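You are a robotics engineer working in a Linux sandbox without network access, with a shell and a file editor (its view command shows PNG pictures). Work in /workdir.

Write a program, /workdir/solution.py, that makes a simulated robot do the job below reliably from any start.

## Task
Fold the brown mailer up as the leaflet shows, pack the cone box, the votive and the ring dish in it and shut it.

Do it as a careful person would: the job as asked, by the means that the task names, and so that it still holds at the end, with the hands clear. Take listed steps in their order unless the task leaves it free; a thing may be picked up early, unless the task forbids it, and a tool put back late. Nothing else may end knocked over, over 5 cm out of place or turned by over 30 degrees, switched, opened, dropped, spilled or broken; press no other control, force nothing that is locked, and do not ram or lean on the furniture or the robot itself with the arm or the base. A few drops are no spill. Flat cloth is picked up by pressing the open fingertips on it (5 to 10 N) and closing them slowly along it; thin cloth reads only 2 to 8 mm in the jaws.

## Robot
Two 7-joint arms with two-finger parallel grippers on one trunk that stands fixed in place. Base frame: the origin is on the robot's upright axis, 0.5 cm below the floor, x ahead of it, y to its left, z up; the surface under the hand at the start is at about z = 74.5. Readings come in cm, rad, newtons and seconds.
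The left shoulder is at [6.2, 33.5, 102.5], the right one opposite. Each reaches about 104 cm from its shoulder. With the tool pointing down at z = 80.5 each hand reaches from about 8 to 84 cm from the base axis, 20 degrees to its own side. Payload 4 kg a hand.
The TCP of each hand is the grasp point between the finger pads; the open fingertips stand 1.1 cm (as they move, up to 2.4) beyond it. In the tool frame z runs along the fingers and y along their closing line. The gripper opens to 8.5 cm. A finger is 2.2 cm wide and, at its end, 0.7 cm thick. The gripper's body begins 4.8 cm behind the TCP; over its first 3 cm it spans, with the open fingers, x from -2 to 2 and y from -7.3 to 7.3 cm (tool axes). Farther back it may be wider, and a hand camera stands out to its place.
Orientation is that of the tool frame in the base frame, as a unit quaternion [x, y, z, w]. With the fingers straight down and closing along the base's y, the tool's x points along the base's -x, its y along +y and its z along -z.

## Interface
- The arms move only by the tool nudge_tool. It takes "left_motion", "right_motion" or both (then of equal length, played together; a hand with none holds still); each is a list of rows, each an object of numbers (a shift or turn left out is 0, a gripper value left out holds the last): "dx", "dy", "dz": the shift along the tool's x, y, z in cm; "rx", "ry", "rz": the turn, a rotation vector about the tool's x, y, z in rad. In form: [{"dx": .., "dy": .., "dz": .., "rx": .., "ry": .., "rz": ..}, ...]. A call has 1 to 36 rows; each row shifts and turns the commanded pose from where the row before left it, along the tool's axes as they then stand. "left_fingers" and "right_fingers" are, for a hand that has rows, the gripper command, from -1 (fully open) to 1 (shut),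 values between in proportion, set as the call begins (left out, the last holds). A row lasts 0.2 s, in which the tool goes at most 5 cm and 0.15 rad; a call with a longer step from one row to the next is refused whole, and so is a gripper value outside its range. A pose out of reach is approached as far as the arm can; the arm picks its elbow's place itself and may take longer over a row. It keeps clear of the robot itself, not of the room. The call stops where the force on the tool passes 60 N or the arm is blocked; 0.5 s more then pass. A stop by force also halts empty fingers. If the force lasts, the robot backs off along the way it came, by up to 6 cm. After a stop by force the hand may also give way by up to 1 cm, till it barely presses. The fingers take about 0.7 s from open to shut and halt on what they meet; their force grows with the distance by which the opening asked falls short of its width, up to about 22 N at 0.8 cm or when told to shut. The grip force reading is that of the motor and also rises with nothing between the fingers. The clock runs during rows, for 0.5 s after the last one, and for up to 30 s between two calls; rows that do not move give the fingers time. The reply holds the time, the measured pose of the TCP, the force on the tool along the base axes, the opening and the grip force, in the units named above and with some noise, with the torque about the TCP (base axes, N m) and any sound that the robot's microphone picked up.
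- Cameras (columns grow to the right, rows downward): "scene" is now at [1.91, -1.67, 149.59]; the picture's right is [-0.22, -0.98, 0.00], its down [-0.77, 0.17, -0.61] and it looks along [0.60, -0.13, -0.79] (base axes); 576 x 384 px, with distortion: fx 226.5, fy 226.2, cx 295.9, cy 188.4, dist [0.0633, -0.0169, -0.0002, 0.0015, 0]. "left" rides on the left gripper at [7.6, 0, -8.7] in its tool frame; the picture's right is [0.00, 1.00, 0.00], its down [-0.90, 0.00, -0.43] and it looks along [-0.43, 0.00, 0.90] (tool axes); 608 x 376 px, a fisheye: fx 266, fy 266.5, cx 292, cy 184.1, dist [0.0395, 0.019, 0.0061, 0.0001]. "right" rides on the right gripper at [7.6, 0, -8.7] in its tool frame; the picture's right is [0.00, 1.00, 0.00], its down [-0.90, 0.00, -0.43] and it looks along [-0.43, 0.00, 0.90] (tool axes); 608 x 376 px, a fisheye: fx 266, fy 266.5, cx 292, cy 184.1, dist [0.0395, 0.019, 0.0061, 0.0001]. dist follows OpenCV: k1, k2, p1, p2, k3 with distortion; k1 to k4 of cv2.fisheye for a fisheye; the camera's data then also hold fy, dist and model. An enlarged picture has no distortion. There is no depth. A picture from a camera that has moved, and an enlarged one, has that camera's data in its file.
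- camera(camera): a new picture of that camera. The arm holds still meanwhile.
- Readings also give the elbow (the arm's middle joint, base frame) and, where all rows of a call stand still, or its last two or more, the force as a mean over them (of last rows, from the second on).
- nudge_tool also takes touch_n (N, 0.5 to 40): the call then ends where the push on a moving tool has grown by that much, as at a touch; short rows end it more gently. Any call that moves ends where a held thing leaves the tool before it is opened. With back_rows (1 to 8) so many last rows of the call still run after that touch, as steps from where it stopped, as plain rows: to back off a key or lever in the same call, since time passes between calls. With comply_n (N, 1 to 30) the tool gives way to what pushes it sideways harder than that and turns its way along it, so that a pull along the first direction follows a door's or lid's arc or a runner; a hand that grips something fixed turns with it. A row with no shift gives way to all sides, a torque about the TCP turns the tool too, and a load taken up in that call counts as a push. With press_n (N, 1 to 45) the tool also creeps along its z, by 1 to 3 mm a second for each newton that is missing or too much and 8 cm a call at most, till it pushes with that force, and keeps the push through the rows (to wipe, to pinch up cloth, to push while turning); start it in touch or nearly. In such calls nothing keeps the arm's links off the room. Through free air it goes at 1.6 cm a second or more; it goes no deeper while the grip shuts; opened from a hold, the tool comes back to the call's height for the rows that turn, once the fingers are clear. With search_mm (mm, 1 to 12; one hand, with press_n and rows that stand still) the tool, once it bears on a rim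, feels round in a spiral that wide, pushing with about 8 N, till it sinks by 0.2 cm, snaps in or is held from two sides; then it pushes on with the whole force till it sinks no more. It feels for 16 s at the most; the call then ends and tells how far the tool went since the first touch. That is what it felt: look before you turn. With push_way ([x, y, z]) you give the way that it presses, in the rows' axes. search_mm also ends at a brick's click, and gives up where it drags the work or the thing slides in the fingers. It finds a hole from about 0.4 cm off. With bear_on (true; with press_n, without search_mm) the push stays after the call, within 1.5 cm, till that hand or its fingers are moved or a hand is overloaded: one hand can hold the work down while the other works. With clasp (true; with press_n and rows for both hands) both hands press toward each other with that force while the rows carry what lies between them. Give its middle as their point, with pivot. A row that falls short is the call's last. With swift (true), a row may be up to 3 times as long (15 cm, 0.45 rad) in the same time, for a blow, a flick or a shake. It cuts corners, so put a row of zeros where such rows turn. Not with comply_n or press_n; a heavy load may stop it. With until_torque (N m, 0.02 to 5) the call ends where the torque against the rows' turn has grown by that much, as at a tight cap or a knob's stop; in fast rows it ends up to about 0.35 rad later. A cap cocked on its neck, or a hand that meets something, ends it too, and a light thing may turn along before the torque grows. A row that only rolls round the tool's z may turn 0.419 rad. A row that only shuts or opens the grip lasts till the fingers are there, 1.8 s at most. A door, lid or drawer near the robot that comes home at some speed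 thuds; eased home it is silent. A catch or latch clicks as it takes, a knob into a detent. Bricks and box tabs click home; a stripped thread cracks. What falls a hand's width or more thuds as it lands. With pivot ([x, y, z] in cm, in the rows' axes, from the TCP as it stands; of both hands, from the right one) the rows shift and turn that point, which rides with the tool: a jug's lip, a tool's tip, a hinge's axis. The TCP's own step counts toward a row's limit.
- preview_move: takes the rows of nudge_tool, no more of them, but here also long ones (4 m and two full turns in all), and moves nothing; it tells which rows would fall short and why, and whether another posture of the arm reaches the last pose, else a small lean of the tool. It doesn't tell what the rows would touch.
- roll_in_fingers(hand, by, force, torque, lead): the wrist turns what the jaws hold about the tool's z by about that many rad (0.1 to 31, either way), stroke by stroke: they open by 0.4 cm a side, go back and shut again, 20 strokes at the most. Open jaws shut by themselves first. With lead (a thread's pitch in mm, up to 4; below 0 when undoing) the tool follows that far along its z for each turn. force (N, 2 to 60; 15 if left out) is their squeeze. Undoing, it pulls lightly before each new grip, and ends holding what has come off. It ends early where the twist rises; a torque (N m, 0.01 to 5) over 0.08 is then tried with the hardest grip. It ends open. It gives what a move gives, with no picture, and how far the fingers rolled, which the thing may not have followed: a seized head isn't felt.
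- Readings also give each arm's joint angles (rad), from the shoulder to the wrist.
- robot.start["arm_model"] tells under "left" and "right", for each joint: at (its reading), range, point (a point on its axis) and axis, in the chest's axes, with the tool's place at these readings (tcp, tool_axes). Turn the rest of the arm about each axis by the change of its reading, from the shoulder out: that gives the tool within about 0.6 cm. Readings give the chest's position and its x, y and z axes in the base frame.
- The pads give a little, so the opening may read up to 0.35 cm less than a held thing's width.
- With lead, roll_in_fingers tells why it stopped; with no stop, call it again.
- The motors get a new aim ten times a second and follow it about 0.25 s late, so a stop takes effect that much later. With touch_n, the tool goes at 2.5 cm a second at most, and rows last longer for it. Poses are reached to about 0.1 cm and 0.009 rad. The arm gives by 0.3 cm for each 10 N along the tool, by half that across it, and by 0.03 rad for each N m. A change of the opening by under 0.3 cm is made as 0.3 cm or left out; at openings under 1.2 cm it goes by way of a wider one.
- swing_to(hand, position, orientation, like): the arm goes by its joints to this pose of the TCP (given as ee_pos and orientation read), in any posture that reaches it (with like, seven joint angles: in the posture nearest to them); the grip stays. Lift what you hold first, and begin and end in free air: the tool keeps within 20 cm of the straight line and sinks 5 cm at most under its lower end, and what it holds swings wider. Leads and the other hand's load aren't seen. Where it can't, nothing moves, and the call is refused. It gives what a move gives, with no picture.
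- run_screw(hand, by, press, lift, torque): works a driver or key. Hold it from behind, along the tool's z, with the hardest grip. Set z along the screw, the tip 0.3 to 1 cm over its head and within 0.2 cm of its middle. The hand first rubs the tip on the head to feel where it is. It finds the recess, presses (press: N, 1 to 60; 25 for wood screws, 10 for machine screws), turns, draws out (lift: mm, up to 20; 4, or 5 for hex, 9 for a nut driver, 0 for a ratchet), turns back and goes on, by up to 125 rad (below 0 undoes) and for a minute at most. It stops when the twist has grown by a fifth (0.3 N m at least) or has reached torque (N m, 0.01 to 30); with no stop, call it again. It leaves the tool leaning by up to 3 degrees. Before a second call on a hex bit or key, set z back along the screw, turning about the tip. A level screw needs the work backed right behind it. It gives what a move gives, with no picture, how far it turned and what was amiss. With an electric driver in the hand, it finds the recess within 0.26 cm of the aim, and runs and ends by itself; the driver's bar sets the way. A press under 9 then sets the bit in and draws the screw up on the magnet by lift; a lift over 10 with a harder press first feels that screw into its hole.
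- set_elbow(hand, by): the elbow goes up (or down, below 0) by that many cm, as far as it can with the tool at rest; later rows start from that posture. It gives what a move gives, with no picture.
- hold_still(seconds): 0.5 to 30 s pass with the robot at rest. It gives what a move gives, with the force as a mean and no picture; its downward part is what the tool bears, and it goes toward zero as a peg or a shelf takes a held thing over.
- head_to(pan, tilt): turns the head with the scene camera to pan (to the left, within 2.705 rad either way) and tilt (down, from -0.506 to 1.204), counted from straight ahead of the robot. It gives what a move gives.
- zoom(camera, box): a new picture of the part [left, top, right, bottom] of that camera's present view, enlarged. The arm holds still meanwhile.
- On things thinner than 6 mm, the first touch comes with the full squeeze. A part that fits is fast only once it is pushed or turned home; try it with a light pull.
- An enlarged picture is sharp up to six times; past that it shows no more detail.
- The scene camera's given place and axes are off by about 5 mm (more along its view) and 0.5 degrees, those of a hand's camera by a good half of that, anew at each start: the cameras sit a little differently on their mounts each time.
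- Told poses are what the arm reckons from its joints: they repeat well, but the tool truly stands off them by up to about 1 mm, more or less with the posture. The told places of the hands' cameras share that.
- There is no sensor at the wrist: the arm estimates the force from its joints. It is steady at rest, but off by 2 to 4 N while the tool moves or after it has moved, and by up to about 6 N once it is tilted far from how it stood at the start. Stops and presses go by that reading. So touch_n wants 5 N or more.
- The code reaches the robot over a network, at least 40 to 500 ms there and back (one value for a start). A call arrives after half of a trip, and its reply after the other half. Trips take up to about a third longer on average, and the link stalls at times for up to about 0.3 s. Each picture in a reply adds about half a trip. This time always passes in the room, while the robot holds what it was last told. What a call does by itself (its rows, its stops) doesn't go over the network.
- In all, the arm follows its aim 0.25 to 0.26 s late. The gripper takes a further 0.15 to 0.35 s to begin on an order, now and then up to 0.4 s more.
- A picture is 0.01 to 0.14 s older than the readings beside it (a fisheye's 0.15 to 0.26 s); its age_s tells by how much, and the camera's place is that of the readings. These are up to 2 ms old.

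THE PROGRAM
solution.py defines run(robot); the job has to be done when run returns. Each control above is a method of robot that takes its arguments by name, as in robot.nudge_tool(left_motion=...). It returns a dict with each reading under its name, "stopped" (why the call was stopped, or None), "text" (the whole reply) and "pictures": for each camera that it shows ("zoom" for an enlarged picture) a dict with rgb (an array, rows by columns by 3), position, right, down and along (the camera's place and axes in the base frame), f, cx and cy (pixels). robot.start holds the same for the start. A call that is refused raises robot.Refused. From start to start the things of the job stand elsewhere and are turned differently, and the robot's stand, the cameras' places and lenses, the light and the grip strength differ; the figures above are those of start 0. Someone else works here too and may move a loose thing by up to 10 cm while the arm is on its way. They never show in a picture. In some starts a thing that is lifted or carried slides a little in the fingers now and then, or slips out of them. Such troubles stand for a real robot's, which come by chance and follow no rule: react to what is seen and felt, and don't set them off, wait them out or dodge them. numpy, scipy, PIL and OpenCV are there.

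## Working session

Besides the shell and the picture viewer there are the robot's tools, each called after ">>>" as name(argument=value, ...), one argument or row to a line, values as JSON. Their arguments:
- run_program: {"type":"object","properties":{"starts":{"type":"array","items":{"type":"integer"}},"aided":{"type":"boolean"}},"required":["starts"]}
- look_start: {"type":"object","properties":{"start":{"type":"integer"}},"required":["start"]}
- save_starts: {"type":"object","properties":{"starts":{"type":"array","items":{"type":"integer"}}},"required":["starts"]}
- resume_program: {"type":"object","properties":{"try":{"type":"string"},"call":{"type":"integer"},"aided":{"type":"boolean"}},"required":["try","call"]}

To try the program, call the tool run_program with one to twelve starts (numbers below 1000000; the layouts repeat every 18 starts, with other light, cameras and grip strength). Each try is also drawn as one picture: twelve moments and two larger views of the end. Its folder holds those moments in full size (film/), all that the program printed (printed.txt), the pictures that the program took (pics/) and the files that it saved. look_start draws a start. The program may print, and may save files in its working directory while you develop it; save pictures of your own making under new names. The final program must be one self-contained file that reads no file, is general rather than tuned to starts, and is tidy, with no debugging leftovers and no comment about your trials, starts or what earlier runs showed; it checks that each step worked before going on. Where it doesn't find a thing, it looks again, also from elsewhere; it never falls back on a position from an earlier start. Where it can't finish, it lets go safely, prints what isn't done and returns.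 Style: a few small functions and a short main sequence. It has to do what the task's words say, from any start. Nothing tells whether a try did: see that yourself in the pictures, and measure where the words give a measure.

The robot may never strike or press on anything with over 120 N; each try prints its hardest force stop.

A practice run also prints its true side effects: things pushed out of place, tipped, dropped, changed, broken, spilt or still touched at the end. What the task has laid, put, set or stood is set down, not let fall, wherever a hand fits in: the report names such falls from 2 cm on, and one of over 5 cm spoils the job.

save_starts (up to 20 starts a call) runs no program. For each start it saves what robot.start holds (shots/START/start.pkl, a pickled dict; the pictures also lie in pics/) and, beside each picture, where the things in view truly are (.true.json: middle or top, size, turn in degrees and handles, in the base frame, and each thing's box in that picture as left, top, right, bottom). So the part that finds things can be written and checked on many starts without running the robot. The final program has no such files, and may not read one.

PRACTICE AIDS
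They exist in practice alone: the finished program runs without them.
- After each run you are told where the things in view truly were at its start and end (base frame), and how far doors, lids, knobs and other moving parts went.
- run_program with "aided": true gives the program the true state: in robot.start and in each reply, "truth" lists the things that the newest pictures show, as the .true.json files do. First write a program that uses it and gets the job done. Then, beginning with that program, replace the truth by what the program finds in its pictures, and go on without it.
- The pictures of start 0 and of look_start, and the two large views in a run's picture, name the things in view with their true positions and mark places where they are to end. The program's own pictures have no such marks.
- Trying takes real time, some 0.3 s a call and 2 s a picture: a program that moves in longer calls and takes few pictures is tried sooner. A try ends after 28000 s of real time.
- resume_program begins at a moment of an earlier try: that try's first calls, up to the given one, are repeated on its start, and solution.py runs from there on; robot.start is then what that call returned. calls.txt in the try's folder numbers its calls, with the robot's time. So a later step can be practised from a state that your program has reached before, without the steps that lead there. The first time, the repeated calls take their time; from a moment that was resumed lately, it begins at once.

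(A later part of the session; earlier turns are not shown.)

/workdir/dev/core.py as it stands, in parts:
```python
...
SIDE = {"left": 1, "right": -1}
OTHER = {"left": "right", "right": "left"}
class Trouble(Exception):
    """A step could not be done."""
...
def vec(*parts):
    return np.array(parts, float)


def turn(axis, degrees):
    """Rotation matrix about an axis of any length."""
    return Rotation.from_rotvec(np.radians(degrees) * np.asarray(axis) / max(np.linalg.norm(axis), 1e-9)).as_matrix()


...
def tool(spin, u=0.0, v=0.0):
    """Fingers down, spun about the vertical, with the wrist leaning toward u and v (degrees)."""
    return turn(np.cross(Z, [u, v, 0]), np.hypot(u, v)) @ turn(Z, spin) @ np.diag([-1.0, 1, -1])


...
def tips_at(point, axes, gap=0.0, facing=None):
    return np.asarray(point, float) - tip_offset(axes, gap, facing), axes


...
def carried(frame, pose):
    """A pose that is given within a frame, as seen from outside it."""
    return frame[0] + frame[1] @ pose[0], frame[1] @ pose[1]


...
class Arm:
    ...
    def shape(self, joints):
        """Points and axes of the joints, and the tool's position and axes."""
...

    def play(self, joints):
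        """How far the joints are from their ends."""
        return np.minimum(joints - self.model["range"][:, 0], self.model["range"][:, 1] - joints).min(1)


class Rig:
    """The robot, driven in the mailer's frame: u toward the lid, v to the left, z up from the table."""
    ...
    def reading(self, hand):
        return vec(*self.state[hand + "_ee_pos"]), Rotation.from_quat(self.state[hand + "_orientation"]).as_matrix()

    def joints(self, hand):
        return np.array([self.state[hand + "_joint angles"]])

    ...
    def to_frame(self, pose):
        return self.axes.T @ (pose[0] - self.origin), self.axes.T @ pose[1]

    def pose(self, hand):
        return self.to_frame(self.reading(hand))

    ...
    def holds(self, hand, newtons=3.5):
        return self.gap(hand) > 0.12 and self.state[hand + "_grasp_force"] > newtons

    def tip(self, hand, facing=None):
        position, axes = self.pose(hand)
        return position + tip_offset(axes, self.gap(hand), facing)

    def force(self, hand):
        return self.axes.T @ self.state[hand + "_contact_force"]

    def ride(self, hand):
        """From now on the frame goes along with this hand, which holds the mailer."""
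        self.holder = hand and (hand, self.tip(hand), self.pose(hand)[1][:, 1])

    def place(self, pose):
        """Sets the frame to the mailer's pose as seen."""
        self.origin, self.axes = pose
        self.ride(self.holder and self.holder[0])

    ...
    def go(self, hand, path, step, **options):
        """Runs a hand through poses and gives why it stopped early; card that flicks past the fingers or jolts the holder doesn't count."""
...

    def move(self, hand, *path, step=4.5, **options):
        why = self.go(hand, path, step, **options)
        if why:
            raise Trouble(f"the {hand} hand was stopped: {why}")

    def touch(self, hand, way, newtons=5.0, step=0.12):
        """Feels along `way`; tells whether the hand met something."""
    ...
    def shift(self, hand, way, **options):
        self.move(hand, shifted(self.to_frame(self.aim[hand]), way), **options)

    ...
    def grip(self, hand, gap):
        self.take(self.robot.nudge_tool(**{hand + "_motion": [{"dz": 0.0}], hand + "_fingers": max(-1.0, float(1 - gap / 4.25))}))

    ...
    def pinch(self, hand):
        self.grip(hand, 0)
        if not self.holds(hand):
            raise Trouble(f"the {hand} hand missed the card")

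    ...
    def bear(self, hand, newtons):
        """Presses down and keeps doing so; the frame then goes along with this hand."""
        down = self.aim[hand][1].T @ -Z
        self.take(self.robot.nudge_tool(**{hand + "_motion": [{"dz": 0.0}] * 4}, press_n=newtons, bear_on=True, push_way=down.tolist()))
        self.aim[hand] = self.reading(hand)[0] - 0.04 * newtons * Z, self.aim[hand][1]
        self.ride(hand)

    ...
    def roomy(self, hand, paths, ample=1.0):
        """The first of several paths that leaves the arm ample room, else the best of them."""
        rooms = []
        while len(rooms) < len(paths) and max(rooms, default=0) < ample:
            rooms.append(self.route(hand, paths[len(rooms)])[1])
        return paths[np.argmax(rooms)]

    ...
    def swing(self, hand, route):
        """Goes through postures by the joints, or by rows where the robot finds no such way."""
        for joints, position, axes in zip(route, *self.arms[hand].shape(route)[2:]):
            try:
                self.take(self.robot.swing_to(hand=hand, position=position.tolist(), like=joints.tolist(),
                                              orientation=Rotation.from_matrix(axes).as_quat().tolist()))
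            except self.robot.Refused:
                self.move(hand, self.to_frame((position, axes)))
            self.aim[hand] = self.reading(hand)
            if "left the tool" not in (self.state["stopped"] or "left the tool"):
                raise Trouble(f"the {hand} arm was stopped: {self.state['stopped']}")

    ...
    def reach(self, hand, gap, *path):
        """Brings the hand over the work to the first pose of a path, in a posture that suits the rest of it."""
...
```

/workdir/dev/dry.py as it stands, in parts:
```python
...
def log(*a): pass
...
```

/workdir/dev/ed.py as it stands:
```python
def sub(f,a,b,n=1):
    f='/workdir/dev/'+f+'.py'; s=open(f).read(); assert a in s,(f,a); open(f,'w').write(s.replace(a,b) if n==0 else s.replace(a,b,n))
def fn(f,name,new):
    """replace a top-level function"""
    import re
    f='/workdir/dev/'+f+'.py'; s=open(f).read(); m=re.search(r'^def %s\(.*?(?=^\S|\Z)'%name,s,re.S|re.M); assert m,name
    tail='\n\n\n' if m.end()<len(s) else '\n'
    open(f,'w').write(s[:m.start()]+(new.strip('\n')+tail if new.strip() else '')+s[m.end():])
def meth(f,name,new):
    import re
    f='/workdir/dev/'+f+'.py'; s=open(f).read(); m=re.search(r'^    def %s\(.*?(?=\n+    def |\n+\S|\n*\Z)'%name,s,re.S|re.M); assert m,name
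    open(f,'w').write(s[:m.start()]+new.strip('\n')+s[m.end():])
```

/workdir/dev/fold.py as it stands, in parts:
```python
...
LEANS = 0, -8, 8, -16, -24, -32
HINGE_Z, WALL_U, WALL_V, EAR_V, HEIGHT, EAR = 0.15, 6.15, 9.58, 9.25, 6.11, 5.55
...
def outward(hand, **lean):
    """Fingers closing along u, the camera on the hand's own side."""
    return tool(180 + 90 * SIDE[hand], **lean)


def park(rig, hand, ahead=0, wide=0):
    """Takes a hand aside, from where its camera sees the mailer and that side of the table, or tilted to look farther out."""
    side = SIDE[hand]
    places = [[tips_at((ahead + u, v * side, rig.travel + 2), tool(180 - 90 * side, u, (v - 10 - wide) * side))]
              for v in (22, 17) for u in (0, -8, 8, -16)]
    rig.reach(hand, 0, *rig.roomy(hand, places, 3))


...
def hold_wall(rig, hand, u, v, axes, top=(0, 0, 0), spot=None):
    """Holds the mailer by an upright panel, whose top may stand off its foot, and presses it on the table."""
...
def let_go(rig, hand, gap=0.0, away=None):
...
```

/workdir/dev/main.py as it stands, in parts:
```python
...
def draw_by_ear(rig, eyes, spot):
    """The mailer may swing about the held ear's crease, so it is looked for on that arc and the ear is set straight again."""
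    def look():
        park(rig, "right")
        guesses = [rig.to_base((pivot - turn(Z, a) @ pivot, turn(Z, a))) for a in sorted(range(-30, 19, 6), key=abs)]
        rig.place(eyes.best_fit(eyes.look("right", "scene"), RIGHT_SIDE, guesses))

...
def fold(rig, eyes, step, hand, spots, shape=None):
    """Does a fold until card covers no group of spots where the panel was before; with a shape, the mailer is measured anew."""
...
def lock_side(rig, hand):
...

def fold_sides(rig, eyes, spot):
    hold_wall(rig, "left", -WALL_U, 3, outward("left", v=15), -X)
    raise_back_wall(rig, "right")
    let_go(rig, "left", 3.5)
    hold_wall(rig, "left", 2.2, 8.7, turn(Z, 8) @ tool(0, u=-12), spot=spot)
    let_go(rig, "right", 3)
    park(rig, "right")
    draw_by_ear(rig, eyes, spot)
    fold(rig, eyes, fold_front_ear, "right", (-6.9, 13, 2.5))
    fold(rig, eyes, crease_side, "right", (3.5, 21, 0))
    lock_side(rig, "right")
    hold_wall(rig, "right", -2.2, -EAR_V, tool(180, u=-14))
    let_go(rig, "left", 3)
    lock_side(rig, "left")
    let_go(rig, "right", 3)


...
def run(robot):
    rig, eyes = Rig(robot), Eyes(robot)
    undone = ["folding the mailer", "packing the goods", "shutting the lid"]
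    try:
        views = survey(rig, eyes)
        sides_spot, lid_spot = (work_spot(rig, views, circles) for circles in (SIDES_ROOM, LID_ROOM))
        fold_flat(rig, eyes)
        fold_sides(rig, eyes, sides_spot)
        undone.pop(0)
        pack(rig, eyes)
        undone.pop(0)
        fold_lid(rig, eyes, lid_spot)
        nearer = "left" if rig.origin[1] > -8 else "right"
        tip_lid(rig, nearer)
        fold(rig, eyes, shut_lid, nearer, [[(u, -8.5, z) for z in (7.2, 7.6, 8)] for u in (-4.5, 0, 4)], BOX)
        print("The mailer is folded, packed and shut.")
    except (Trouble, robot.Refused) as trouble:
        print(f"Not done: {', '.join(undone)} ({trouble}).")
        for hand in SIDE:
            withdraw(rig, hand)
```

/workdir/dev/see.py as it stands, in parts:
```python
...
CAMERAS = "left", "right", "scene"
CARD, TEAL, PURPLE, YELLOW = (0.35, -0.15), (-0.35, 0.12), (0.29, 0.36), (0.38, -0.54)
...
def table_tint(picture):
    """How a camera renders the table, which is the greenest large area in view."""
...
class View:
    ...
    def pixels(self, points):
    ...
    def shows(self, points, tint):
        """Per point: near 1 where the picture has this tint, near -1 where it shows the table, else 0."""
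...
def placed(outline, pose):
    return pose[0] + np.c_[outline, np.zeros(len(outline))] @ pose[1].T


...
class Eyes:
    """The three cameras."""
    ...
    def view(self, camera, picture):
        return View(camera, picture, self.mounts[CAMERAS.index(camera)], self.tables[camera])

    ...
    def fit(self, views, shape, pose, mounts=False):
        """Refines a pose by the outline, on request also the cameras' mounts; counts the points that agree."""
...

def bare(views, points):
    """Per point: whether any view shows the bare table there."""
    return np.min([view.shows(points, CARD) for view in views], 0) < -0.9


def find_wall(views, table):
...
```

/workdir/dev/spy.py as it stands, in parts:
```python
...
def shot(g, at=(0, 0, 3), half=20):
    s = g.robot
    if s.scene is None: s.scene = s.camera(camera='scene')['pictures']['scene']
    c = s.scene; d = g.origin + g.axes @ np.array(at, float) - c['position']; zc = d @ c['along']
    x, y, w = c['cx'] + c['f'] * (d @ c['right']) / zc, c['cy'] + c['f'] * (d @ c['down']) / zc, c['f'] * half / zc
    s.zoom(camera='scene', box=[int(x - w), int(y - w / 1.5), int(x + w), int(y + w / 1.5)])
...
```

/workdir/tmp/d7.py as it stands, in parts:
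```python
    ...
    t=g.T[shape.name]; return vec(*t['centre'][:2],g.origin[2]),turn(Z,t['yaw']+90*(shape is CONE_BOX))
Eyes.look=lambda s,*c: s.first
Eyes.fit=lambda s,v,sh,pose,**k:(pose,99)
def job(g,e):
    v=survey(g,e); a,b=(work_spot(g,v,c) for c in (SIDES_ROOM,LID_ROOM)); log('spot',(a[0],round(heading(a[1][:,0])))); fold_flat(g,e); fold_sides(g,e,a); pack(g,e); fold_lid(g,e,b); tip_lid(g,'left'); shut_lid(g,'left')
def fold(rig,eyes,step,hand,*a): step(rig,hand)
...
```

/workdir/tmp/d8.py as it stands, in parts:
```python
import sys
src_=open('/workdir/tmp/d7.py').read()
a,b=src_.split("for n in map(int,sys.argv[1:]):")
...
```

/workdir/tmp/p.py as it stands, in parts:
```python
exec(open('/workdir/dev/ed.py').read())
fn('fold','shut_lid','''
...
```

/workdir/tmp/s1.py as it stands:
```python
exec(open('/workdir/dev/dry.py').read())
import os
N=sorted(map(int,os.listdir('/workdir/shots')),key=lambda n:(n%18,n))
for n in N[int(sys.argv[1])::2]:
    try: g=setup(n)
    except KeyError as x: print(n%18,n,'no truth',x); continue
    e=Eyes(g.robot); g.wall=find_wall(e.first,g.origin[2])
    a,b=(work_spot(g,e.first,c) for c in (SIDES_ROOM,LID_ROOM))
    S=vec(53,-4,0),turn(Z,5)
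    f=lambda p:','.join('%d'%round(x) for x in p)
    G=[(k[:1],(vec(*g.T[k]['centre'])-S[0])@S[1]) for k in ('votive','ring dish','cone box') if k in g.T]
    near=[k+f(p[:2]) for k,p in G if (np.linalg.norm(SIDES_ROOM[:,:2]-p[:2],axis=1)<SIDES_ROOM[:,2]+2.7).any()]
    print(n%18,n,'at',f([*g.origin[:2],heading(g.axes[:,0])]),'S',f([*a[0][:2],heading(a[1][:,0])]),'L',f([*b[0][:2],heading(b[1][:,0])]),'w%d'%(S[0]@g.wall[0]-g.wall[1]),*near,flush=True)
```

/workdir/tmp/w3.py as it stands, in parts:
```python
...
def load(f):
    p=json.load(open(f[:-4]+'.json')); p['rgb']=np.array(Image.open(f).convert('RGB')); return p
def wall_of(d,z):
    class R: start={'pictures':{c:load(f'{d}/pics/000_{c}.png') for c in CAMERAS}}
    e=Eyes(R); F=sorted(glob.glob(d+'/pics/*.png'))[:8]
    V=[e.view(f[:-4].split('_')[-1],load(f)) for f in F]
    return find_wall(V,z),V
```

```bash
cd /workdir; cp -r dev tmp/dev_095; cat > tmp/e1.py <<'EOF'
exec(open('/workdir/dev/ed.py').read())
meth('core','move','''
    def move(self, hand, *path, step=4.5, **options):
        why = self.go(hand, path, step, **options)
        if why == "out of reach" or why and np.linalg.norm(self.pose(hand)[0] - path[-1][0]) > 1:
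            raise Trouble(f"the {hand} hand was stopped: {why}")
''')
sub('core','''                self.move(hand, self.to_frame((position, axes)))
''','''                turns = self.arms[hand].shape(np.linspace(self.joints(hand)[0], joints, 8))[3]
                self.move(hand, *map(self.to_frame, zip(np.linspace(self.reading(hand)[0], position, 8), turns)))
''')
meth('core','play','''
    def play(self, joints):
        """How far the joints are from their ends, or from where the robot would swing the elbow to spare them."""
        low, high = self.model["range"].T
        return (np.minimum(joints - low, high - joints) - (0.35, 0, 0.35, 0, 0.35, 0, 0)).min(1)
''')
fn('fold','raise_back_wall','''
def raise_back_wall(rig, hand, start):
    """Takes the back wall by the corner of its ear, turns it up until the ear meets the floor, and eases it back a little."""
    def grasp(degrees, lean):
        axes = tool(0, u=lean + 15 - degrees / 4.5)
        return tips_at(hinge + turn(Y, -degrees) @ vec(3.8, 0, 5.0) + 0.6 * axes[:, 2], axes)

    hinge, ease = vec(WALL_U, SIDE[hand] * EAR_V, HINGE_Z), turn(Y, 4.5)
    way = rig.roomy(hand, [[grasp(a, lean) for a in range(start, 89, 2)] for lean in LEANS])
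    rig.reach(hand, 3, *way[::11])
    rig.pinch(hand)
    rig.move(hand, *way)
    rig.travel = 27
    for _ in range(16):
        before = rig.tip(hand)
        rest = vec(0.8, hinge[1], 1.6) - before
        rig.shift(hand, 0.4 * rest / np.linalg.norm(rest), step=0.2)
        if rig.tip(hand)[2] < 2.3 or rig.tip(hand)[2] > before[2] - 0.1 and rig.force(hand)[2] > 22:
            break
    rig.move(hand, carried((hinge - ease @ hinge, ease), rig.pose(hand)))
    if rig.tip(hand)[2] > 4.2 or not rig.holds(hand):
        raise Trouble("the back wall did not come up")
''')
fn('see','bare','''
def bare(views, points):
    """Per point: whether any view shows the bare table there, and none the cone box, which is of a like colour."""
    return (np.min([view.shows(points, CARD) for view in views], 0) < -0.9) & (np.max([view.shows(points, TEAL) for view in views], 0) < 0.9)
''')
fn('main','fold_sides','''
def fold_back_wall(rig, eyes, spot):
    """Raises the back wall, hands it to the left hand and draws the mailer to a spot; once more if the wall slips back."""
    hold_wall(rig, "left", -WALL_U, 3, outward("left", v=15), -X)
    for degrees in (0, 44, 44):
        raise_back_wall(rig, "right", degrees)
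        let_go(rig, "left", 3.5)
        rig.shift("left", (12 - rig.tip("left")[1]) * Y)
        hold_wall(rig, "left", 2.2, 8.7, turn(Z, 8) @ tool(0, u=-12), spot=spot)
        let_go(rig, "right", 3)
        park(rig, "right")
        draw_by_ear(rig, eyes, spot)
        rig.reach("right", 0, tips_at((10, -17, 29), outward("right", v=-7)))
        log('  behind the wall', eyes.look("right")[0].shows(placed([(8.5, -3)], (rig.origin, rig.axes)), CARD))
        if eyes.look("right")[0].shows(placed([(8.5, -3)], (rig.origin, rig.axes)), CARD) < 0.9:
            return
        rig.grip("left", 2)
        rig.bear("left", 15)
    raise Trouble("the back wall does not stay up")


def fold_sides(rig, eyes):
    fold(rig, eyes, fold_front_ear, "right", (-6.9, 13, 2.5))
    fold(rig, eyes, crease_side, "right", (3.5, 21, 0))
    lock_side(rig, "right")
    hold_wall(rig, "right", -2.2, -EAR_V, tool(180, u=-14))
    let_go(rig, "left", 3)
    lock_side(rig, "left")
    let_go(rig, "right", 3)
''')
sub('main','''        fold_sides(rig, eyes, sides_spot)
''','''        fold_back_wall(rig, eyes, sides_spot)
        fold_sides(rig, eyes)
''')
EOF
export OMP_NUM_THREADS=1; (python3 tmp/s1.py 0 > tmp/s_old0 & python3 tmp/s1.py 1 > tmp/s_old1; wait); python3 tmp/e1.py; (python3 tmp/s1.py 0 > tmp/s_new0 & python3 tmp/s1.py 1 > tmp/s_new1; wait); diff <(cat tmp/s_old0 tmp/s_old1 | sort -n -k1,1 -k2,2) <(cat tmp/s_new0 tmp/s_new1| sort -n -k1,1 -k2,2) | grep '^[<>]'; cat tmp/w3.py
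```

```text
< 6 6 at 40,-19,2 S 51,-13,10 L 53,-13,5 w47 v4,9
> 6 6 at 40,-19,2 S 48,-12,0 L 53,-13,5 w47 v4,9
< 6 60 at 40,-19,2 S 49,-12,0 L 54,-12,5 w47 v4,9
< 6 204 at 40,-19,2 S 48,-12,0 L 54,-12,5 w46 v4,9
> 6 60 at 40,-19,2 S 49,-12,-5 L 54,-12,5 w47 v4,9
> 6 204 at 40,-19,2 S 48,-12,-5 L 54,-12,5 w46 v4,9
< 8 8 at 33,-9,-16 S 49,-11,0 L 52,-13,5 w45 v4,9
< 8 26 at 33,-9,-16 S 49,-12,0 L 52,-13,5 w46 v4,9
< 8 44 at 33,-9,-16 S 49,-11,0 L 52,-13,5 w45 v4,9
< 8 62 at 33,-9,-16 S 49,-11,0 L 52,-12,5 w46 v4,9
< 8 80 at 33,-9,-16 S 53,-18,5 L 53,-12,5 w46 v4,9
< 8 98 at 33,-9,-16 S 49,-11,0 L 51,-13,5 w46 v4,9
> 8 8 at 33,-9,-16 S 48,-11,0 L 52,-13,5 w45 v4,9
> 8 26 at 33,-9,-16 S 48,-11,0 L 52,-13,5 w46 v4,9
> 8 44 at 33,-9,-16 S 47,-10,-5 L 52,-13,5 w45 v4,9
> 8 62 at 33,-9,-16 S 48,-11,-5 L 52,-12,5 w46 v4,9
> 8 80 at 33,-9,-16 S 47,-10,-5 L 53,-12,5 w46 v4,9
> 8 98 at 33,-9,-16 S 48,-11,0 L 51,-13,5 w46 v4,9
exec(open('/workdir/dev/dry.py').read())
from PIL import Image
def load(f):
    p=json.load(open(f[:-4]+'.json')); p['rgb']=np.array(Image.open(f).convert('RGB')); return p
def wall_of(d,z):
    class R: start={'pictures':{c:load(f'{d}/pics/000_{c}.png') for c in CAMERAS}}
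    e=Eyes(R); F=sorted(glob.glob(d+'/pics/*.png'))[:8]
    V=[e.view(f[:-4].split('_')[-1],load(f)) for f in F]
    return find_wall(V,z),V
```

```bash
cd /workdir; grep -h " 206 \| 116 \| 134 " tmp/s_old* tmp/s_new*; python3 - <<'EOF'
s=open('/workdir/tmp/d7.py').read()
s=s.replace("Eyes.look=lambda s,*c: s.first","class Blind:\n    def shows(s,*a): return 0\nEyes.look=lambda s,*c: [Blind()] if len(c)==1 and sys._getframe(1).f_code.co_name!='survey' else s.first").replace("fold_sides(g,e,a)","fold_back_wall(g,e,a); fold_sides(g,e)")
open('/workdir/tmp/d7.py','w').write(s)
EOF
time dev/d18
```

```text
8 116 at 33,-9,-16 S 46,-10,-5 L 51,-13,5 w45 v4,9
8 206 at 33,-9,-16 S 48,-10,0 L 52,-12,5 w45 v4,9
8 134 at 33,-9,-16 S 48,-10,0 L 52,-12,5 w45 v4,9
8 116 at 33,-9,-16 S 46,-10,-5 L 51,-13,5 w45 v4,9
8 206 at 33,-9,-16 S 48,-10,0 L 52,-12,5 w45 v4,9
8 134 at 33,-9,-16 S 48,-10,0 L 52,-12,5 w45 v4,9
0 [47 -16] > [53 -5] 5 S[53 -8]5 
1 [36 -20] > [47 -9] 5 S[47 -9]5 
2 [40 -21] > [53 -6] 5 S[53 -6]5 [cone r [-1 -40] y32 l10 STAGE [-3 -17]] 
3 [48 -6] > [53 -4] 5 S[53 -4]5 
4 [46 -16] > [53 -9] 5 S[53 -9]5 [cone r [-5 -39] y42 l10 STAGE [-3 -17]] 
5 [45 -10] > [53 -4] 5 S[53 -4]5 
6 [40 -19] > [53 -13] 5 S[48 -12]0 worst -0.5 job/fold_back_wall/park.r ('play', -0.5)
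7 [47 -19] > [53 -4] 5 S[53 -4]5 [cone r [-3 -43] y92 l15 STAGE [-13 0]] 
8 [33 -9] > [52 -13] 5 S[48 -11]0 
9 [43 -7] > [53 -6] 5 S[53 -6]5 
10 [55 20] > [56 10] 5 S[56 12]15 back_wall.r -20.0 (miss, 0.17); front_ear.r -20.0 (other, (1.4, 14, 15.0)); roll_side.r 0.0 (mast, (0, 2.0)); wing.r 0.1 (wall, (0.1, 7.0)); worst -20.0 job/fold_back_wall/reach.r ('wall', (0.2, 12.0))
11 [43 -7] > [53 -4] 5 S[53 -4]5 
12 [56 2] > [53 -4] 5 S[53 -1]5 
13 [56 2] > [53 -4] 5 S[53 -4]5 [ring r [17 -21] y22 l10 STAGE [-3 -17]] worst -1.8 job/survey/park.r ('wall', (-1.8, 3.0))
14 [51 -19] > [53 -4] 5 S[53 -4]5 [cone r [-8 -40] y38 l10 STAGE [-3 -17]] 
15 [52 -12] > [53 -4] 5 S[53 -4]5 hold_wall.l -0.2 (Sother, (0.1, 11, 5.0)); worst -0.9 fold_back_wall/let_go/rise.l ('other', (-0.9, 13.0, 5.0))
16 [38 -25] > [54 -13] 5 S[53 -16]5 
17 [44 -16] > [53 -4] 5 S[53 -4]5 
real	3m5.107s
user	6m1.195s
sys	0m0.548s
```

```bash
cd /workdir; grep -n "camera" runs/092_start200/calls.txt | cut -c1-120 | sed -n 25,60p; ls runs/092_start200/pics | grep png | tr '\n' ' '; sed -n 200,265p runs/092_start200/calls.txt | cut -c1-110
```

```text
144:144 384.5 s camera
145:145 384.7 s camera
195:195 498.2 s camera
196:196 498.3 s camera
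201:201 503.7 s camera
202:202 503.9 s camera
207:207 509.2 s camera
208:208 509.4 s camera
213:213 514.9 s camera
214:214 515.1 s camera
229:229 560.4 s camera
246:246 606.9 s camera
262:262 647.9 s camera
000_left.png 000_right.png 000_scene.png 019_left.png 031_right.png 040_left.png 041_right.png 042_scene.png 050_left.png 051_right.png 052_scene.png 079_left.png 080_right.png 081_scene.png 096_left.png 097_right.png 098_scene.png 116_left.png 117_right.png 118_scene.png 137_left.png 138_right.png 139_scene.png 154_left.png 155_right.png 156_scene.png 173_right.png 174_left.png 175_scene.png 229_right.png 230_scene.png 235_right.png 236_scene.png 241_right.png 242_scene.png 247_right.png 248_scene.png 264_right.png 283_right.png 300_right.png 200 503.6 s nudge_tool
201 503.7 s camera
202 503.9 s camera
203 505.7 s nudge_tool
204 507.1 s nudge_tool
205 508.1 s swing_to
206 509.1 s nudge_tool
207 509.2 s camera
208 509.4 s camera
209 511.2 s nudge_tool
210 512.6 s nudge_tool
211 513.8 s swing_to
212 514.8 s nudge_tool
213 514.9 s camera
214 515.1 s camera
215 517.7 s swing_to
216 519.9 s swing_to
217 521.9 s nudge_tool
218 529.8 s nudge_tool
219 531.2 s nudge_tool
220 536.8 s hold_still
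221 539.4 s nudge_tool
222 541.2 s nudge_tool
223 546.5 s swing_to
224 551.8 s swing_to
225 553.7 s nudge_tool
226 554.7 s nudge_tool
227 558.7 s nudge_tool
228 560.3 s nudge_tool
229 560.4 s camera
230 566.9 s swing_to
231 568.9 s nudge_tool
232 570.7 s nudge_tool
233 573.2 s nudge_tool
234 575.4 s nudge_tool
235 577.6 s nudge_tool
236 579.2 s nudge_tool
237 580.5 s nudge_tool
238 581.5 s nudge_tool
239 586.1 s nudge_tool
240 588.2 s hold_still
241 590.0 s nudge_tool
242 596.8 s nudge_tool
243 602.4 s hold_still
244 605.2 s nudge_tool
245 606.8 s nudge_tool
246 606.9 s camera
247 608.0 s swing_to
248 610.8 s nudge_tool
249 612.6 s nudge_tool
250 615.3 s nudge_tool
251 617.5 s nudge_tool
252 619.7 s nudge_tool
253 621.3 s nudge_tool
254 622.3 s nudge_tool
255 627.0 s nudge_tool
256 629.1 s hold_still
257 630.2 s nudge_tool
258 637.0 s nudge_tool
259 642.6 s hold_still
260 645.5 s nudge_tool
261 647.8 s nudge_tool
262 647.9 s camera
263 651.0 s swing_to
264 653.0 s swing_to
265 655.0 s swing_to
```

```bash
cd /workdir; cat > tmp/b1.py <<'EOF'
exec(open('/workdir/tmp/w3.py').read())
d='/workdir/runs/092_start200'
class R: start={'pictures':{c:load(f'{d}/pics/000_{c}.png') for c in CAMERAS}}
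e=Eyes(R); o,A=vec(55.3,-5,73.43),turn(Z,9.5); ims=[]
for f in ('229_right','235_right','241_right','247_right'):
    v=e.view('right',load(f'{d}/pics/{f}.png')); P=o+np.array([(10.8,-12.3,12.8),(10.5,-11,12),(9,-8,7.5),(8.5,-3,0)])@A.T
    print(f,v.shows(P,CARD), A.T@(v.place()[0]-o)); im=v.picture['rgb'].copy()
    for p in v.pixels(P): cv2.circle(im,tuple(int(x) for x in p),3,(255,0,0),1)
    ims.append(im)
Image.fromarray(np.vstack([np.hstack(ims[:2]),np.hstack(ims[2:])])).save('/workdir/tmp/a.png')
EOF
python3 tmp/b1.py
```

```text
229_right [-1. -1.  1.  1.] [ -3.53 -15.86  41.48]
235_right [1. 1. 1. 1.] [ -3.31 -15.22  41.4 ]
241_right [1. 1. 1. 1.] [ -2.8  -15.62  41.41]
247_right [1. 1. 1. 1.] [ -1.56 -16.27  41.45]
```

View /workdir/tmp/a.png

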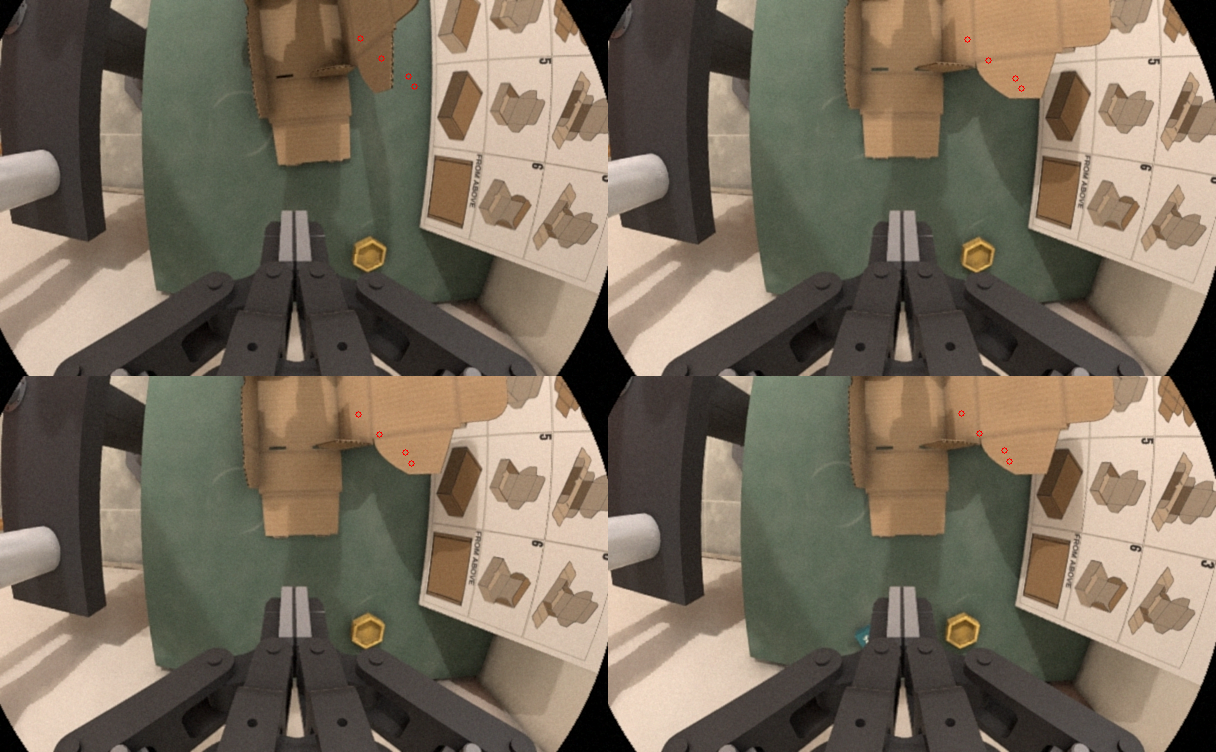

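```bash
cd /workdir; cat > tmp/e2.py <<'EOF'
exec(open('/workdir/dev/ed.py').read())
fn('main','fold','''
def covered(rig, view, spots):
    """Whether the view shows card at all the spots of any group."""
    log('  check', view.shows(rig.origin + np.array(spots, ndmin=3) @ rig.axes.T, CARD).ravel())
    return view.shows(rig.origin + np.array(spots, ndmin=3) @ rig.axes.T, CARD).min(1).max() > 0.9


def fold(rig, eyes, step, hand, spots, shape=None):
    """Does a fold until the panel has left the spots where it was before; with a shape, the mailer is measured anew."""
    for _ in range(4):
        step(rig, hand)
        views = eyes.look(hand, OTHER[hand], "scene") if shape else eyes.look(hand)
        if shape:
            rig.place(eyes.fit(views, shape, (rig.origin, rig.axes))[0])
        if not covered(rig, views[0], np.multiply(spots, (1, SIDE[hand], 1))):
            return
        log('  AGAIN', step.__name__, hand)
    raise Trouble(f"{step.__name__} did not work on the {hand}")
''')
sub('main','''        rig.reach("right", 0, tips_at((10, -17, 29), outward("right", v=-7)))
        log('  behind the wall', eyes.look("right")[0].shows(placed([(8.5, -3)], (rig.origin, rig.axes)), CARD))
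        if eyes.look("right")[0].shows(placed([(8.5, -3)], (rig.origin, rig.axes)), CARD) < 0.9:
            return
''','''        park(rig, "right", 8)
        if not covered(rig, *eyes.look("right"), (10.5, -12, 12.5)):
            return
        log('  AGAIN back wall')
''')
EOF
python3 tmp/e2.py
sed -i "s/def shows(s,\*a): return 0/def shows(s,*a): return np.zeros((1,1))/" tmp/d7.py
cat > dev/t15.py <<'EOF'

def trial(g):
    eyes = Eyes.__new__(Eyes); eyes.robot, eyes.mounts = g.robot, np.zeros((3, 6))
    eyes.tables = TABLES
    g.origin, g.axes = vec(55.3, -5, 73.43), turn(Z, 9.5); g.travel = 27
    g.wall = WALL
    g.aim["left"] = g.reading("left")[0] - 1.2 * Z, g.reading("left")[1]; g.ride("left")
    rig = g; spot = vec(53, -6, 73.43), turn(Z, 5)
    for degrees in (44, 44, 44):
        park(rig, "right", 8)
        if not covered(rig, *eyes.look("right"), (10.5, -12, 12.5)):
            break
        shot(g)
        rig.grip("left", 2)
        rig.bear("left", 15); shot(g)
        raise_back_wall(rig, "right", degrees); shot(g)
        let_go(rig, "left", 3.5)
        rig.shift("left", (12 - rig.tip("left")[1]) * Y)
        hold_wall(rig, "left", 2.2, 8.7, turn(Z, 8) @ tool(0, u=-12), spot=spot)
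        let_go(rig, "right", 3)
        park(rig, "right"); shot(g)
        draw_by_ear(rig, eyes, spot)
    shot(g)
    fold_sides(rig, eyes); shot(g)
    log('END', *[f'{a}={b}' for a, b in g.robot.shown.items()])
EOF
python3 - <<'EOF'
exec(open('/workdir/tmp/w3.py').read())
d='/workdir/runs/092_start200'
w,V=wall_of(d,73.43)
T={c:table_tint(load(f'{d}/pics/000_{c}.png')).tolist() for c in CAMERAS}
open('/workdir/dev/t15.py','a').write(f"TABLES={T}\nWALL=vec(*{w[0].tolist()}),{float(w[1])}\n")
EOF
tail -2 dev/t15.py; dev/b t15 214
```

```text
TABLES={'left': [-0.1759355068206787, -0.10416102409362793], 'right': [-0.08186626434326172, -0.1715083122253418], 'scene': [-0.1758255958557129, -0.10888528823852539]}
WALL=vec(*[-0.01745240643728351, 0.9998476951563913, 0.0]),-56.72462430396743
```

>>> resume_program(
  try="092_start200",
  call=214,
  aided=true,
)

```text
start 200: the program ran to its end; ended at 899 s after 195 calls; force stops 1, the hardest at 60 N; side effects: none; picture: runs/099_start200/film.png
truly, at the start (base frame, cm): brown mailer middle [39.8, -21.0, 73.7], turned -97.0 degrees; cone box middle [55.8, -46.1, 74.5], turned 127.0 degrees; brown mailer inside top [40.2, -21.1, 73.8], turned -97.0 degrees; votive middle [68.1, 9.2, 74.6], turned 174.0 degrees; ring dish middle [70.2, -41.7, 74.4], turned -87.0 degrees; brown mailer left inner wall middle [42.0, -1.8, 73.7], turned to 0.0 degrees (shut 90.0, open 0.0); brown mailer left wall top middle [41.7, -5.1, 73.7], turned to 0.0 degrees (shut 90.0, open 0.0); brown mailer left outer wall middle [41.3, -8.5, 73.7], turned to 0.0 degrees (shut 90.0, open 0.0); brown mailer left front ear middle [32.2, -8.1, 73.7], turned to -0.0 degrees (shut 90.0, open 0.0); drain pin middle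 [43.6, 15.3, 76.3], turned -88.0 degrees; drain pin middle [48.4, 15.5, 76.3], turned -88.0 degrees; brown mailer right wall top middle [38.0, -37.0, 73.7], turned to 0.0 degrees (shut 90.0, open 0.0); brown mailer right inner wall middle [37.6, -40.3, 73.7], turned to 0.0 degrees (shut 90.0, open 0.0); brown mailer right outer wall middle [38.4, -33.6, 73.7], turned to 0.0 degrees (shut 90.0, open 0.0); brown mailer left back ear middle [50.2, -10.2, 73.7], turned to 0.0 degrees (shut 90.0, open 0.0); pin block middle [48.4, 15.5, 74.6], turned -88.0 degrees
truly, at the end (base frame, cm): brown mailer middle [53.4, -6.4, 73.7], turned -87.0 degrees; cone box middle [55.8, -46.1, 74.5], turned 127.0 degrees; brown mailer inside top [53.8, -6.4, 73.8], turned -87.0 degrees; votive middle [68.1, 9.2, 74.6], turned 174.0 degrees; ring dish middle [70.2, -41.7, 74.4], turned -87.0 degrees; brown mailer tuck flap middle [60.2, -6.1, 94.4], turned to -0.0 degrees (shut 90.0, open 0.0); brown mailer right lid wing middle [60.4, -16.9, 85.9], turned to -1.4 degrees (shut 90.0, open 0.0); brown mailer left lid wing middle [59.4, 4.5, 85.9], turned to 0.0 degrees (shut 90.0, open 0.0); brown mailer lid middle [59.9, -6.2, 85.8], turned to -1.1 degrees (shut 90.0, open 0.0); brown mailer right wall top middle [53.8, -15.7, 79.8], turned to 89.8 degrees (shut 90.0, open 0.0); brown mailer left wall top middle [53.0, 2.8, 79.8], turned to 80.6 degrees (shut 90.0, open 0.0); brown mailer right inner wall middle [53.8, -15.3, 76.8], turned to 89.5 degrees (shut 90.0, open 0.0); brown mailer right outer wall middle [53.8, -16.0, 76.7], turned to 89.5 degrees (shut 90.0, open 0.0); brown mailer right front ear middle [50.3, -15.8, 76.6], turned to 89.5 degrees (shut 90.0, open 0.0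); brown mailer left inner wall middle [53.0, 2.4, 76.9], turned to 98.6 degrees (shut 90.0, open 0.0); brown mailer left outer wall middle [53.0, 3.1, 76.7], turned to 89.6 degrees (shut 90.0, open 0.0)
truly, parts that move: brown mailer left inner wall turns from 90 (shut) to 0 (open) degrees: 0 at the start, 0 to 119.9 on the way, 98.6 at the end; brown mailer left wall top turns from 90 (shut) to 0 (open) degrees: 0 at the start, 0 to 81.9 on the way, 80.6 at the end; brown mailer left outer wall turns from 90 (shut) to 0 (open) degrees: 0 at the start, 0 to 90.5 on the way, 89.6 at the end; brown mailer left front ear turns from 90 (shut) to 0 (open) degrees: -0 at the start, -0.7 to 146.8 on the way, 89.5 at the end; brown mailer right wall top turns from 90 (shut) to 0 (open) degrees: 0 at the start, -0.1 to 94.9 on the way, 89.8 at the end; brown mailer right inner wall turns from 90 (shut) to 0 (open) degrees: 0 at the start, 0 to 121.8 on the way, 89.5 at the end; brown mailer right outer wall turns from 90 (shut) to 0 (open) degrees: 0 at the start, 0 to 90.5 on the way, 89.5 at the end; brown mailer left back ear turns from 90 (shut) to 0 (open) degrees: 0 at the start, 0 to 157.5 on the way, 89.5 at the end
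```

```bash
cd /workdir; grep -v "  edge\|   room" runs/099_start200/log.txt | cut -c1-170 | head -62; grep -n -B3 -A2 "60 N" runs/099_start200/log.txt | cut -c1-220; grep "check\|AGAIN\|END" runs/099_start200/log.txt
```

```text
215 park S r[3.1,-21.7,29.0]w0.00/32 F[2,2,-1] bw=52 fw=78 lbe=93 lfe=85 liw=24 low=36 lwt=1 M=-0.2,0.2,0.2y0t0
216 park S r[8.1,-22.0,29.1]w0.00/33 F[1,1,-2] M=-0.2,0.2,0.2y1t0
217 park  r[7.9,-22.0,29.0]w0.00/32 F[2,0,-1]
  check [1.]
220 trial G l[1.8,8.8,0.4]w2.21/4 F[-5,4,27] bw=45 lbe=92
221 trial P l[1.7,9.2,0.4]w2.08/1 F[-2,-0,14] M=-0.2,0.8,0.2y0t0
223 raise_back_wall G r[7.8,-21.8,29.0]w3.01/0 F[1,0,-1] M=-0.2,0.5,0.2y0t0
224 raise_back_wall S r[5.4,-9.3,27.0]w3.01/0 F[1,-0,-1]
225 raise_back_wall  r[5.3,-9.2,5.9]w3.01/0 F[1,0,-1] rbe=88 rlw=-1
226 pinch G r[5.2,-8.9,5.9]w0.32/34 F[0,5,-2] M=-0.5,0.5,0.2y-1t0
227 raise_back_wall  r[1.9,-9.2,5.0]w0.32/35 F[1,1,18] bw=68 rbe=86 rfe=-1 M=-1.0,0.5,0.2y-4t0
228 raise_back_wall  r[1.6,-9.1,4.8]w0.29/35 F[-3,1,21] bw=72 M=-0.8,0.5,0.2y-4t0
229 raise_back_wall  r[1.3,-9.1,4.5]w0.29/34 F[-7,1,23] bw=76
230 raise_back_wall  r[1.0,-9.1,4.0]w0.29/34 F[-12,0,24] bw=81 lbe=94
231 raise_back_wall  r[0.8,-9.0,3.4]w0.29/35 F[-11,2,22] bw=88 lbe=95 rbe=88 M=-0.8,0.5,0.2y-2t0
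232 raise_back_wall  r[0.9,-9.0,3.0]w0.32/35 F[-10,5,22] bw=92 rlw=-2 M=-0.5,0.5,0.2y-2t0
233 raise_back_wall  r[0.9,-9.0,3.0]w0.32/35 F[-12,5,27]
234 raise_back_wall  r[1.0,-9.0,3.3]w0.29/34 F[-1,1,-2] bw=87
236 let_go  l[1.7,9.1,0.6]w1.95/0 F[-1,1,5] lbe=93
   ! stopped in row 1 (left hand): the held thing left the tool; the commanded pose is now the measured one
237 let_go  l[1.7,9.2,0.6]w1.95/0 F[-1,0,4]
238 let_go G l[1.7,9.1,0.8]w3.60/0 F[-0,-2,2] lbe=92 low=35 rbe=87 M=-0.5,0.8,0.2y-2t0
239 let_go  l[1.5,9.1,27.1]w3.55/0 F[-2,1,0] l=-4 rbe=88 M=-0.5,0.5,0.2y-2t0
240 trial  l[1.6,11.9,27.1]w3.55/0 F[-1,1,-1] rbe=87
241 hold_wall S l[2.2,8.7,27.1]w3.55/0 F[-1,1,-0] rbe=88
242 hold_wall  l[2.2,8.7,5.2]w3.55/0 F[0,0,0] low=36
243 hold_wall  l[2.3,8.7,3.0]w3.55/0 F[-1,2,0]
244 hold_wall G l[2.3,8.7,2.8]w1.36/0 F[-1,2,-0] lbe=98
245 hold_wall  l[2.4,8.7,1.3]w1.36/0 F[-1,1,0] lbe=99
246 hold_wall T l[2.3,8.7,0.6]w1.36/0 F[-1,0,1] rbe=87
247 pinch G l[2.4,8.9,0.6]w0.29/35 F[-1,3,2] lbe=101 M=-0.5,0.5,0.2y-3t0
248 hold_wall P l[2.4,8.9,0.5]w0.32/35 F[-9,10,30] rbe=88
249 let_go  r[1.1,-9.2,3.4]w0.29/35 F[1,1,-1] rbe=87
250 let_go G r[1.0,-9.1,3.5]w3.01/0 F[-0,2,0] bw=88
251 let_go  r[1.1,-9.0,27.0]w3.01/0 F[1,1,-1] l=-2
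252 park G r[1.1,-9.0,27.0]w0.00/32 F[1,1,-2]
253 park S r[0.0,-22.0,29.0]w0.00/32 F[1,2,-1] M=-0.5,0.2,0.2y-3t0
254 park  r[0.0,-21.9,29.0]w0.00/32 F[1,2,-3] M=-0.5,0.5,0.2y-2t0
  slide by [-2.61 -0.08  0.  ] -4.431841524969894
256 slide  l[0.5,8.3,0.6]w0.29/34 F[2,-0,2] bw=87 lbe=100 l=-1 M=-3.0,0.0,0.2y-6t0
257 slide P l[2.4,8.9,0.6]w0.29/35 F[-7,7,29] bw=88 M=-0.5,0.5,0.2y-2t0
258 park S r[-0.1,-22.0,29.1]w0.00/32 F[2,2,-1] lbe=101
259 park  r[0.0,-22.0,28.9]w0.00/32 F[2,1,-1]
  slide by [0.38 0.17 0.  ] 2.0348295890011086
  slide by [0.38 0.17 0.  ] 2.0348295890011086
262 park S r[8.0,-22.0,28.9]w0.00/32 F[1,2,-3] M=0.0,0.2,0.2y0t0
263 park  r[8.1,-22.1,29.0]w0.00/32 F[1,2,-1]
  check [-1.]
266 fold_front_ear S r[3.1,-19.7,28.4]w0.00/32 F[0,1,-3]
267 fold_front_ear S r[-1.6,-17.2,28.0]w0.00/32 F[1,2,-1]
268 fold_front_ear S r[-6.2,-14.5,27.5]w0.00/32 F[1,2,-0]
269 fold_front_ear S r[-10.7,-11.6,26.9]w0.00/31 F[2,2,-1]
270 fold_front_ear  r[-10.6,-11.6,2.0]w0.00/32 F[1,1,0]
271 fold_front_ear  r[-2.2,-7.3,1.9]w0.00/32 F[2,1,-2] fw=79 rfe=128
272 fold_front_ear  r[-3.1,-5.8,1.9]w0.00/32 F[1,1,-2] fw=73 rfe=148
273 fold_front_ear W l[2.5,8.9,0.6]w0.29/34 F[-5,5,28] r[-3.2,-5.8,1.9]w0.00/32 F[0,0,-3] fw=72
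274 fold_front_ear  r[-3.1,-12.5,2.0]w0.00/33 F[2,2,-1] rfe=86
275 fold_front_ear  r[-3.1,-12.5,26.9]w0.00/32 F[1,2,-1]
276 fold_front_ear S r[-5.3,-10.9,26.9]w0.00/32 F[1,2,-3]
277 fold_front_ear S r[-7.3,-9.2,26.9]w0.00/32 F[1,3,-1]
278 fold_front_ear S r[-9.1,-7.6,26.9]w0.00/33 F[1,2,-0]
279 fold_front_ear S r[-10.6,-6.0,27.0]w0.00/32 F[0,1,-1]
  check [1.]
  check [-1.]
  check [-1.]
  check [-1.]
END bw=89 fw=89 lbe=90 lfe=90 liw=99 llw=0 low=90 lwt=81 M=0.0,0.2,0.2y0t0 rbe=90 rlw=-1 row=90 rwt=90 rfe=90 l=-1 riw=90 tf=0
```

```bash
cd /workdir; export OMP_NUM_THREADS=1; (python3 tmp/d7.py 10 28 46 64 208 206 204 200 80 98 > tmp/o0 2>&1 & python3 tmp/d7.py 6 24 42 60 8 26 44 62 116 134 16 34 > tmp/o1 2>&1; wait); cat tmp/o0 tmp/o1 | sed 's/\. / /g; s/\.\]/]/g; s/\[ */[/g; s/  */ /g' | cut -c1-330
```

```text
10 [55 20] > [56 10] 5 S[56 12]15 roll_side.r 0.0 (mast, (0, 2.0)); wing.r 0.1 (wall, (0.1, 7.0)); worst -0.3 fold_sides/lock_side/roll_side.r ('mast', (-0.3, 2.0))
28 [55 20] > [56 10] 5 S[56 11]15 worst -0.1 fold_sides/lock_side/roll_side.r ('mast', (-0.1, 2.0))
46 [55 20] > [55 10] 5 S[55 12]15 
64 [55 20] > [56 10] 5 S[56 12]15 roll_side.r 0.0 (mast, (0, 2.0)); worst -0.3 fold_sides/lock_side/roll_side.r ('mast', (-0.3, 2.0))
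208 [55 20] > [56 10] 5 S[56 12]15 roll_side.r -0.0 (mast, (-0, 2.0)); wing.r -0.0 (wall, (-0, 7.0)); worst -0.4 fold_sides/lock_side/roll_side.r ('mast', (-0.4, 2.0))
206 [33 -9] > [52 -12] 5 S[48 -10]0 
204 [40 -19] > [54 -12] 5 S[48 -12]-5 [ring r [14 -26] y21 l10 STAGE [-3 -17]] worst -0.4 job/fold_back_wall/park.r ('play', -0.4)
200 [40 -21] > [53 -4] 5 S[53 -4]5 [cone r [-1 -42] y32 l10 STAGE [-3 -17]] 
80 [33 -9] > [53 -12] 5 S[47 -10]-5 
98 [33 -9] > [51 -13] 5 S[48 -11]0 
6 [40 -19] > [53 -13] 5 S[48 -12]0 worst -0.5 job/fold_back_wall/park.r ('play', -0.5)
24 [40 -19] > [54 -12] 5 S[48 -12]0 worst -0.3 job/fold_back_wall/park.r ('play', -0.3)
42 [40 -19] > [54 -12] 5 S[48 -12]0 worst -0.5 job/fold_back_wall/park.r ('play', -0.5)
60 [40 -19] > [54 -12] 5 S[49 -12]-5 [ring r [13 -26] y21 l10 STAGE [-3 -17]] 
8 [33 -9] > [52 -13] 5 S[48 -11]0 
26 [33 -9] > [52 -13] 5 S[48 -11]0 
44 [33 -9] > [52 -13] 5 S[47 -10]-5 
62 [33 -9] > [52 -12] 5 S[48 -11]-5 
116 [33 -9] > [51 -13] 5 S[46 -10]-5 
134 [33 -9] > [52 -12] 5 S[48 -10]0 
16 [38 -25] > [54 -13] 5 S[53 -16]5 
34 [38 -25] > [54 -13] 5 S[53 -16]5 
```

```bash
cd /workdir; cat > dev/e <<'EOF'
#!/bin/bash
# end states of a run
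if [ -z "$1" ]; then n=$(ls /workdir/runs | cut -d_ -f1 | sort -n | tail -1); else n=$(printf %03d $((10#$1))); fi
for d in /workdir/runs/${n}_start*; do echo "${d##*start}: $(grep END $d/log.txt | grep -oE ' (l|tf|fw|lwt|rwt|ring|voti|cone)=[^ ]*' | tr -d '\n') | $(grep -E '  AGAIN' $d/log.txt | tr '\n' ';') | pk $(grep -c 'close look' $d/log.txt) th $(grep -c thud $d/log.txt) tabs $(grep -c 'press_tabs W' $d/log.txt) minroom $(grep '   room' $d/log.txt | awk '{print $2}' | sort -n | head -1) $(grep -oE 'STOOP|limit at 60 N|the [a-z ]* leant[^N]*N|Trouble.*|REFUSED.{50}|Error.*' $d/log.txt | head -4 | tr '\n' ';')"; done
EOF
dev/b t7
```

```text
(no output)
```

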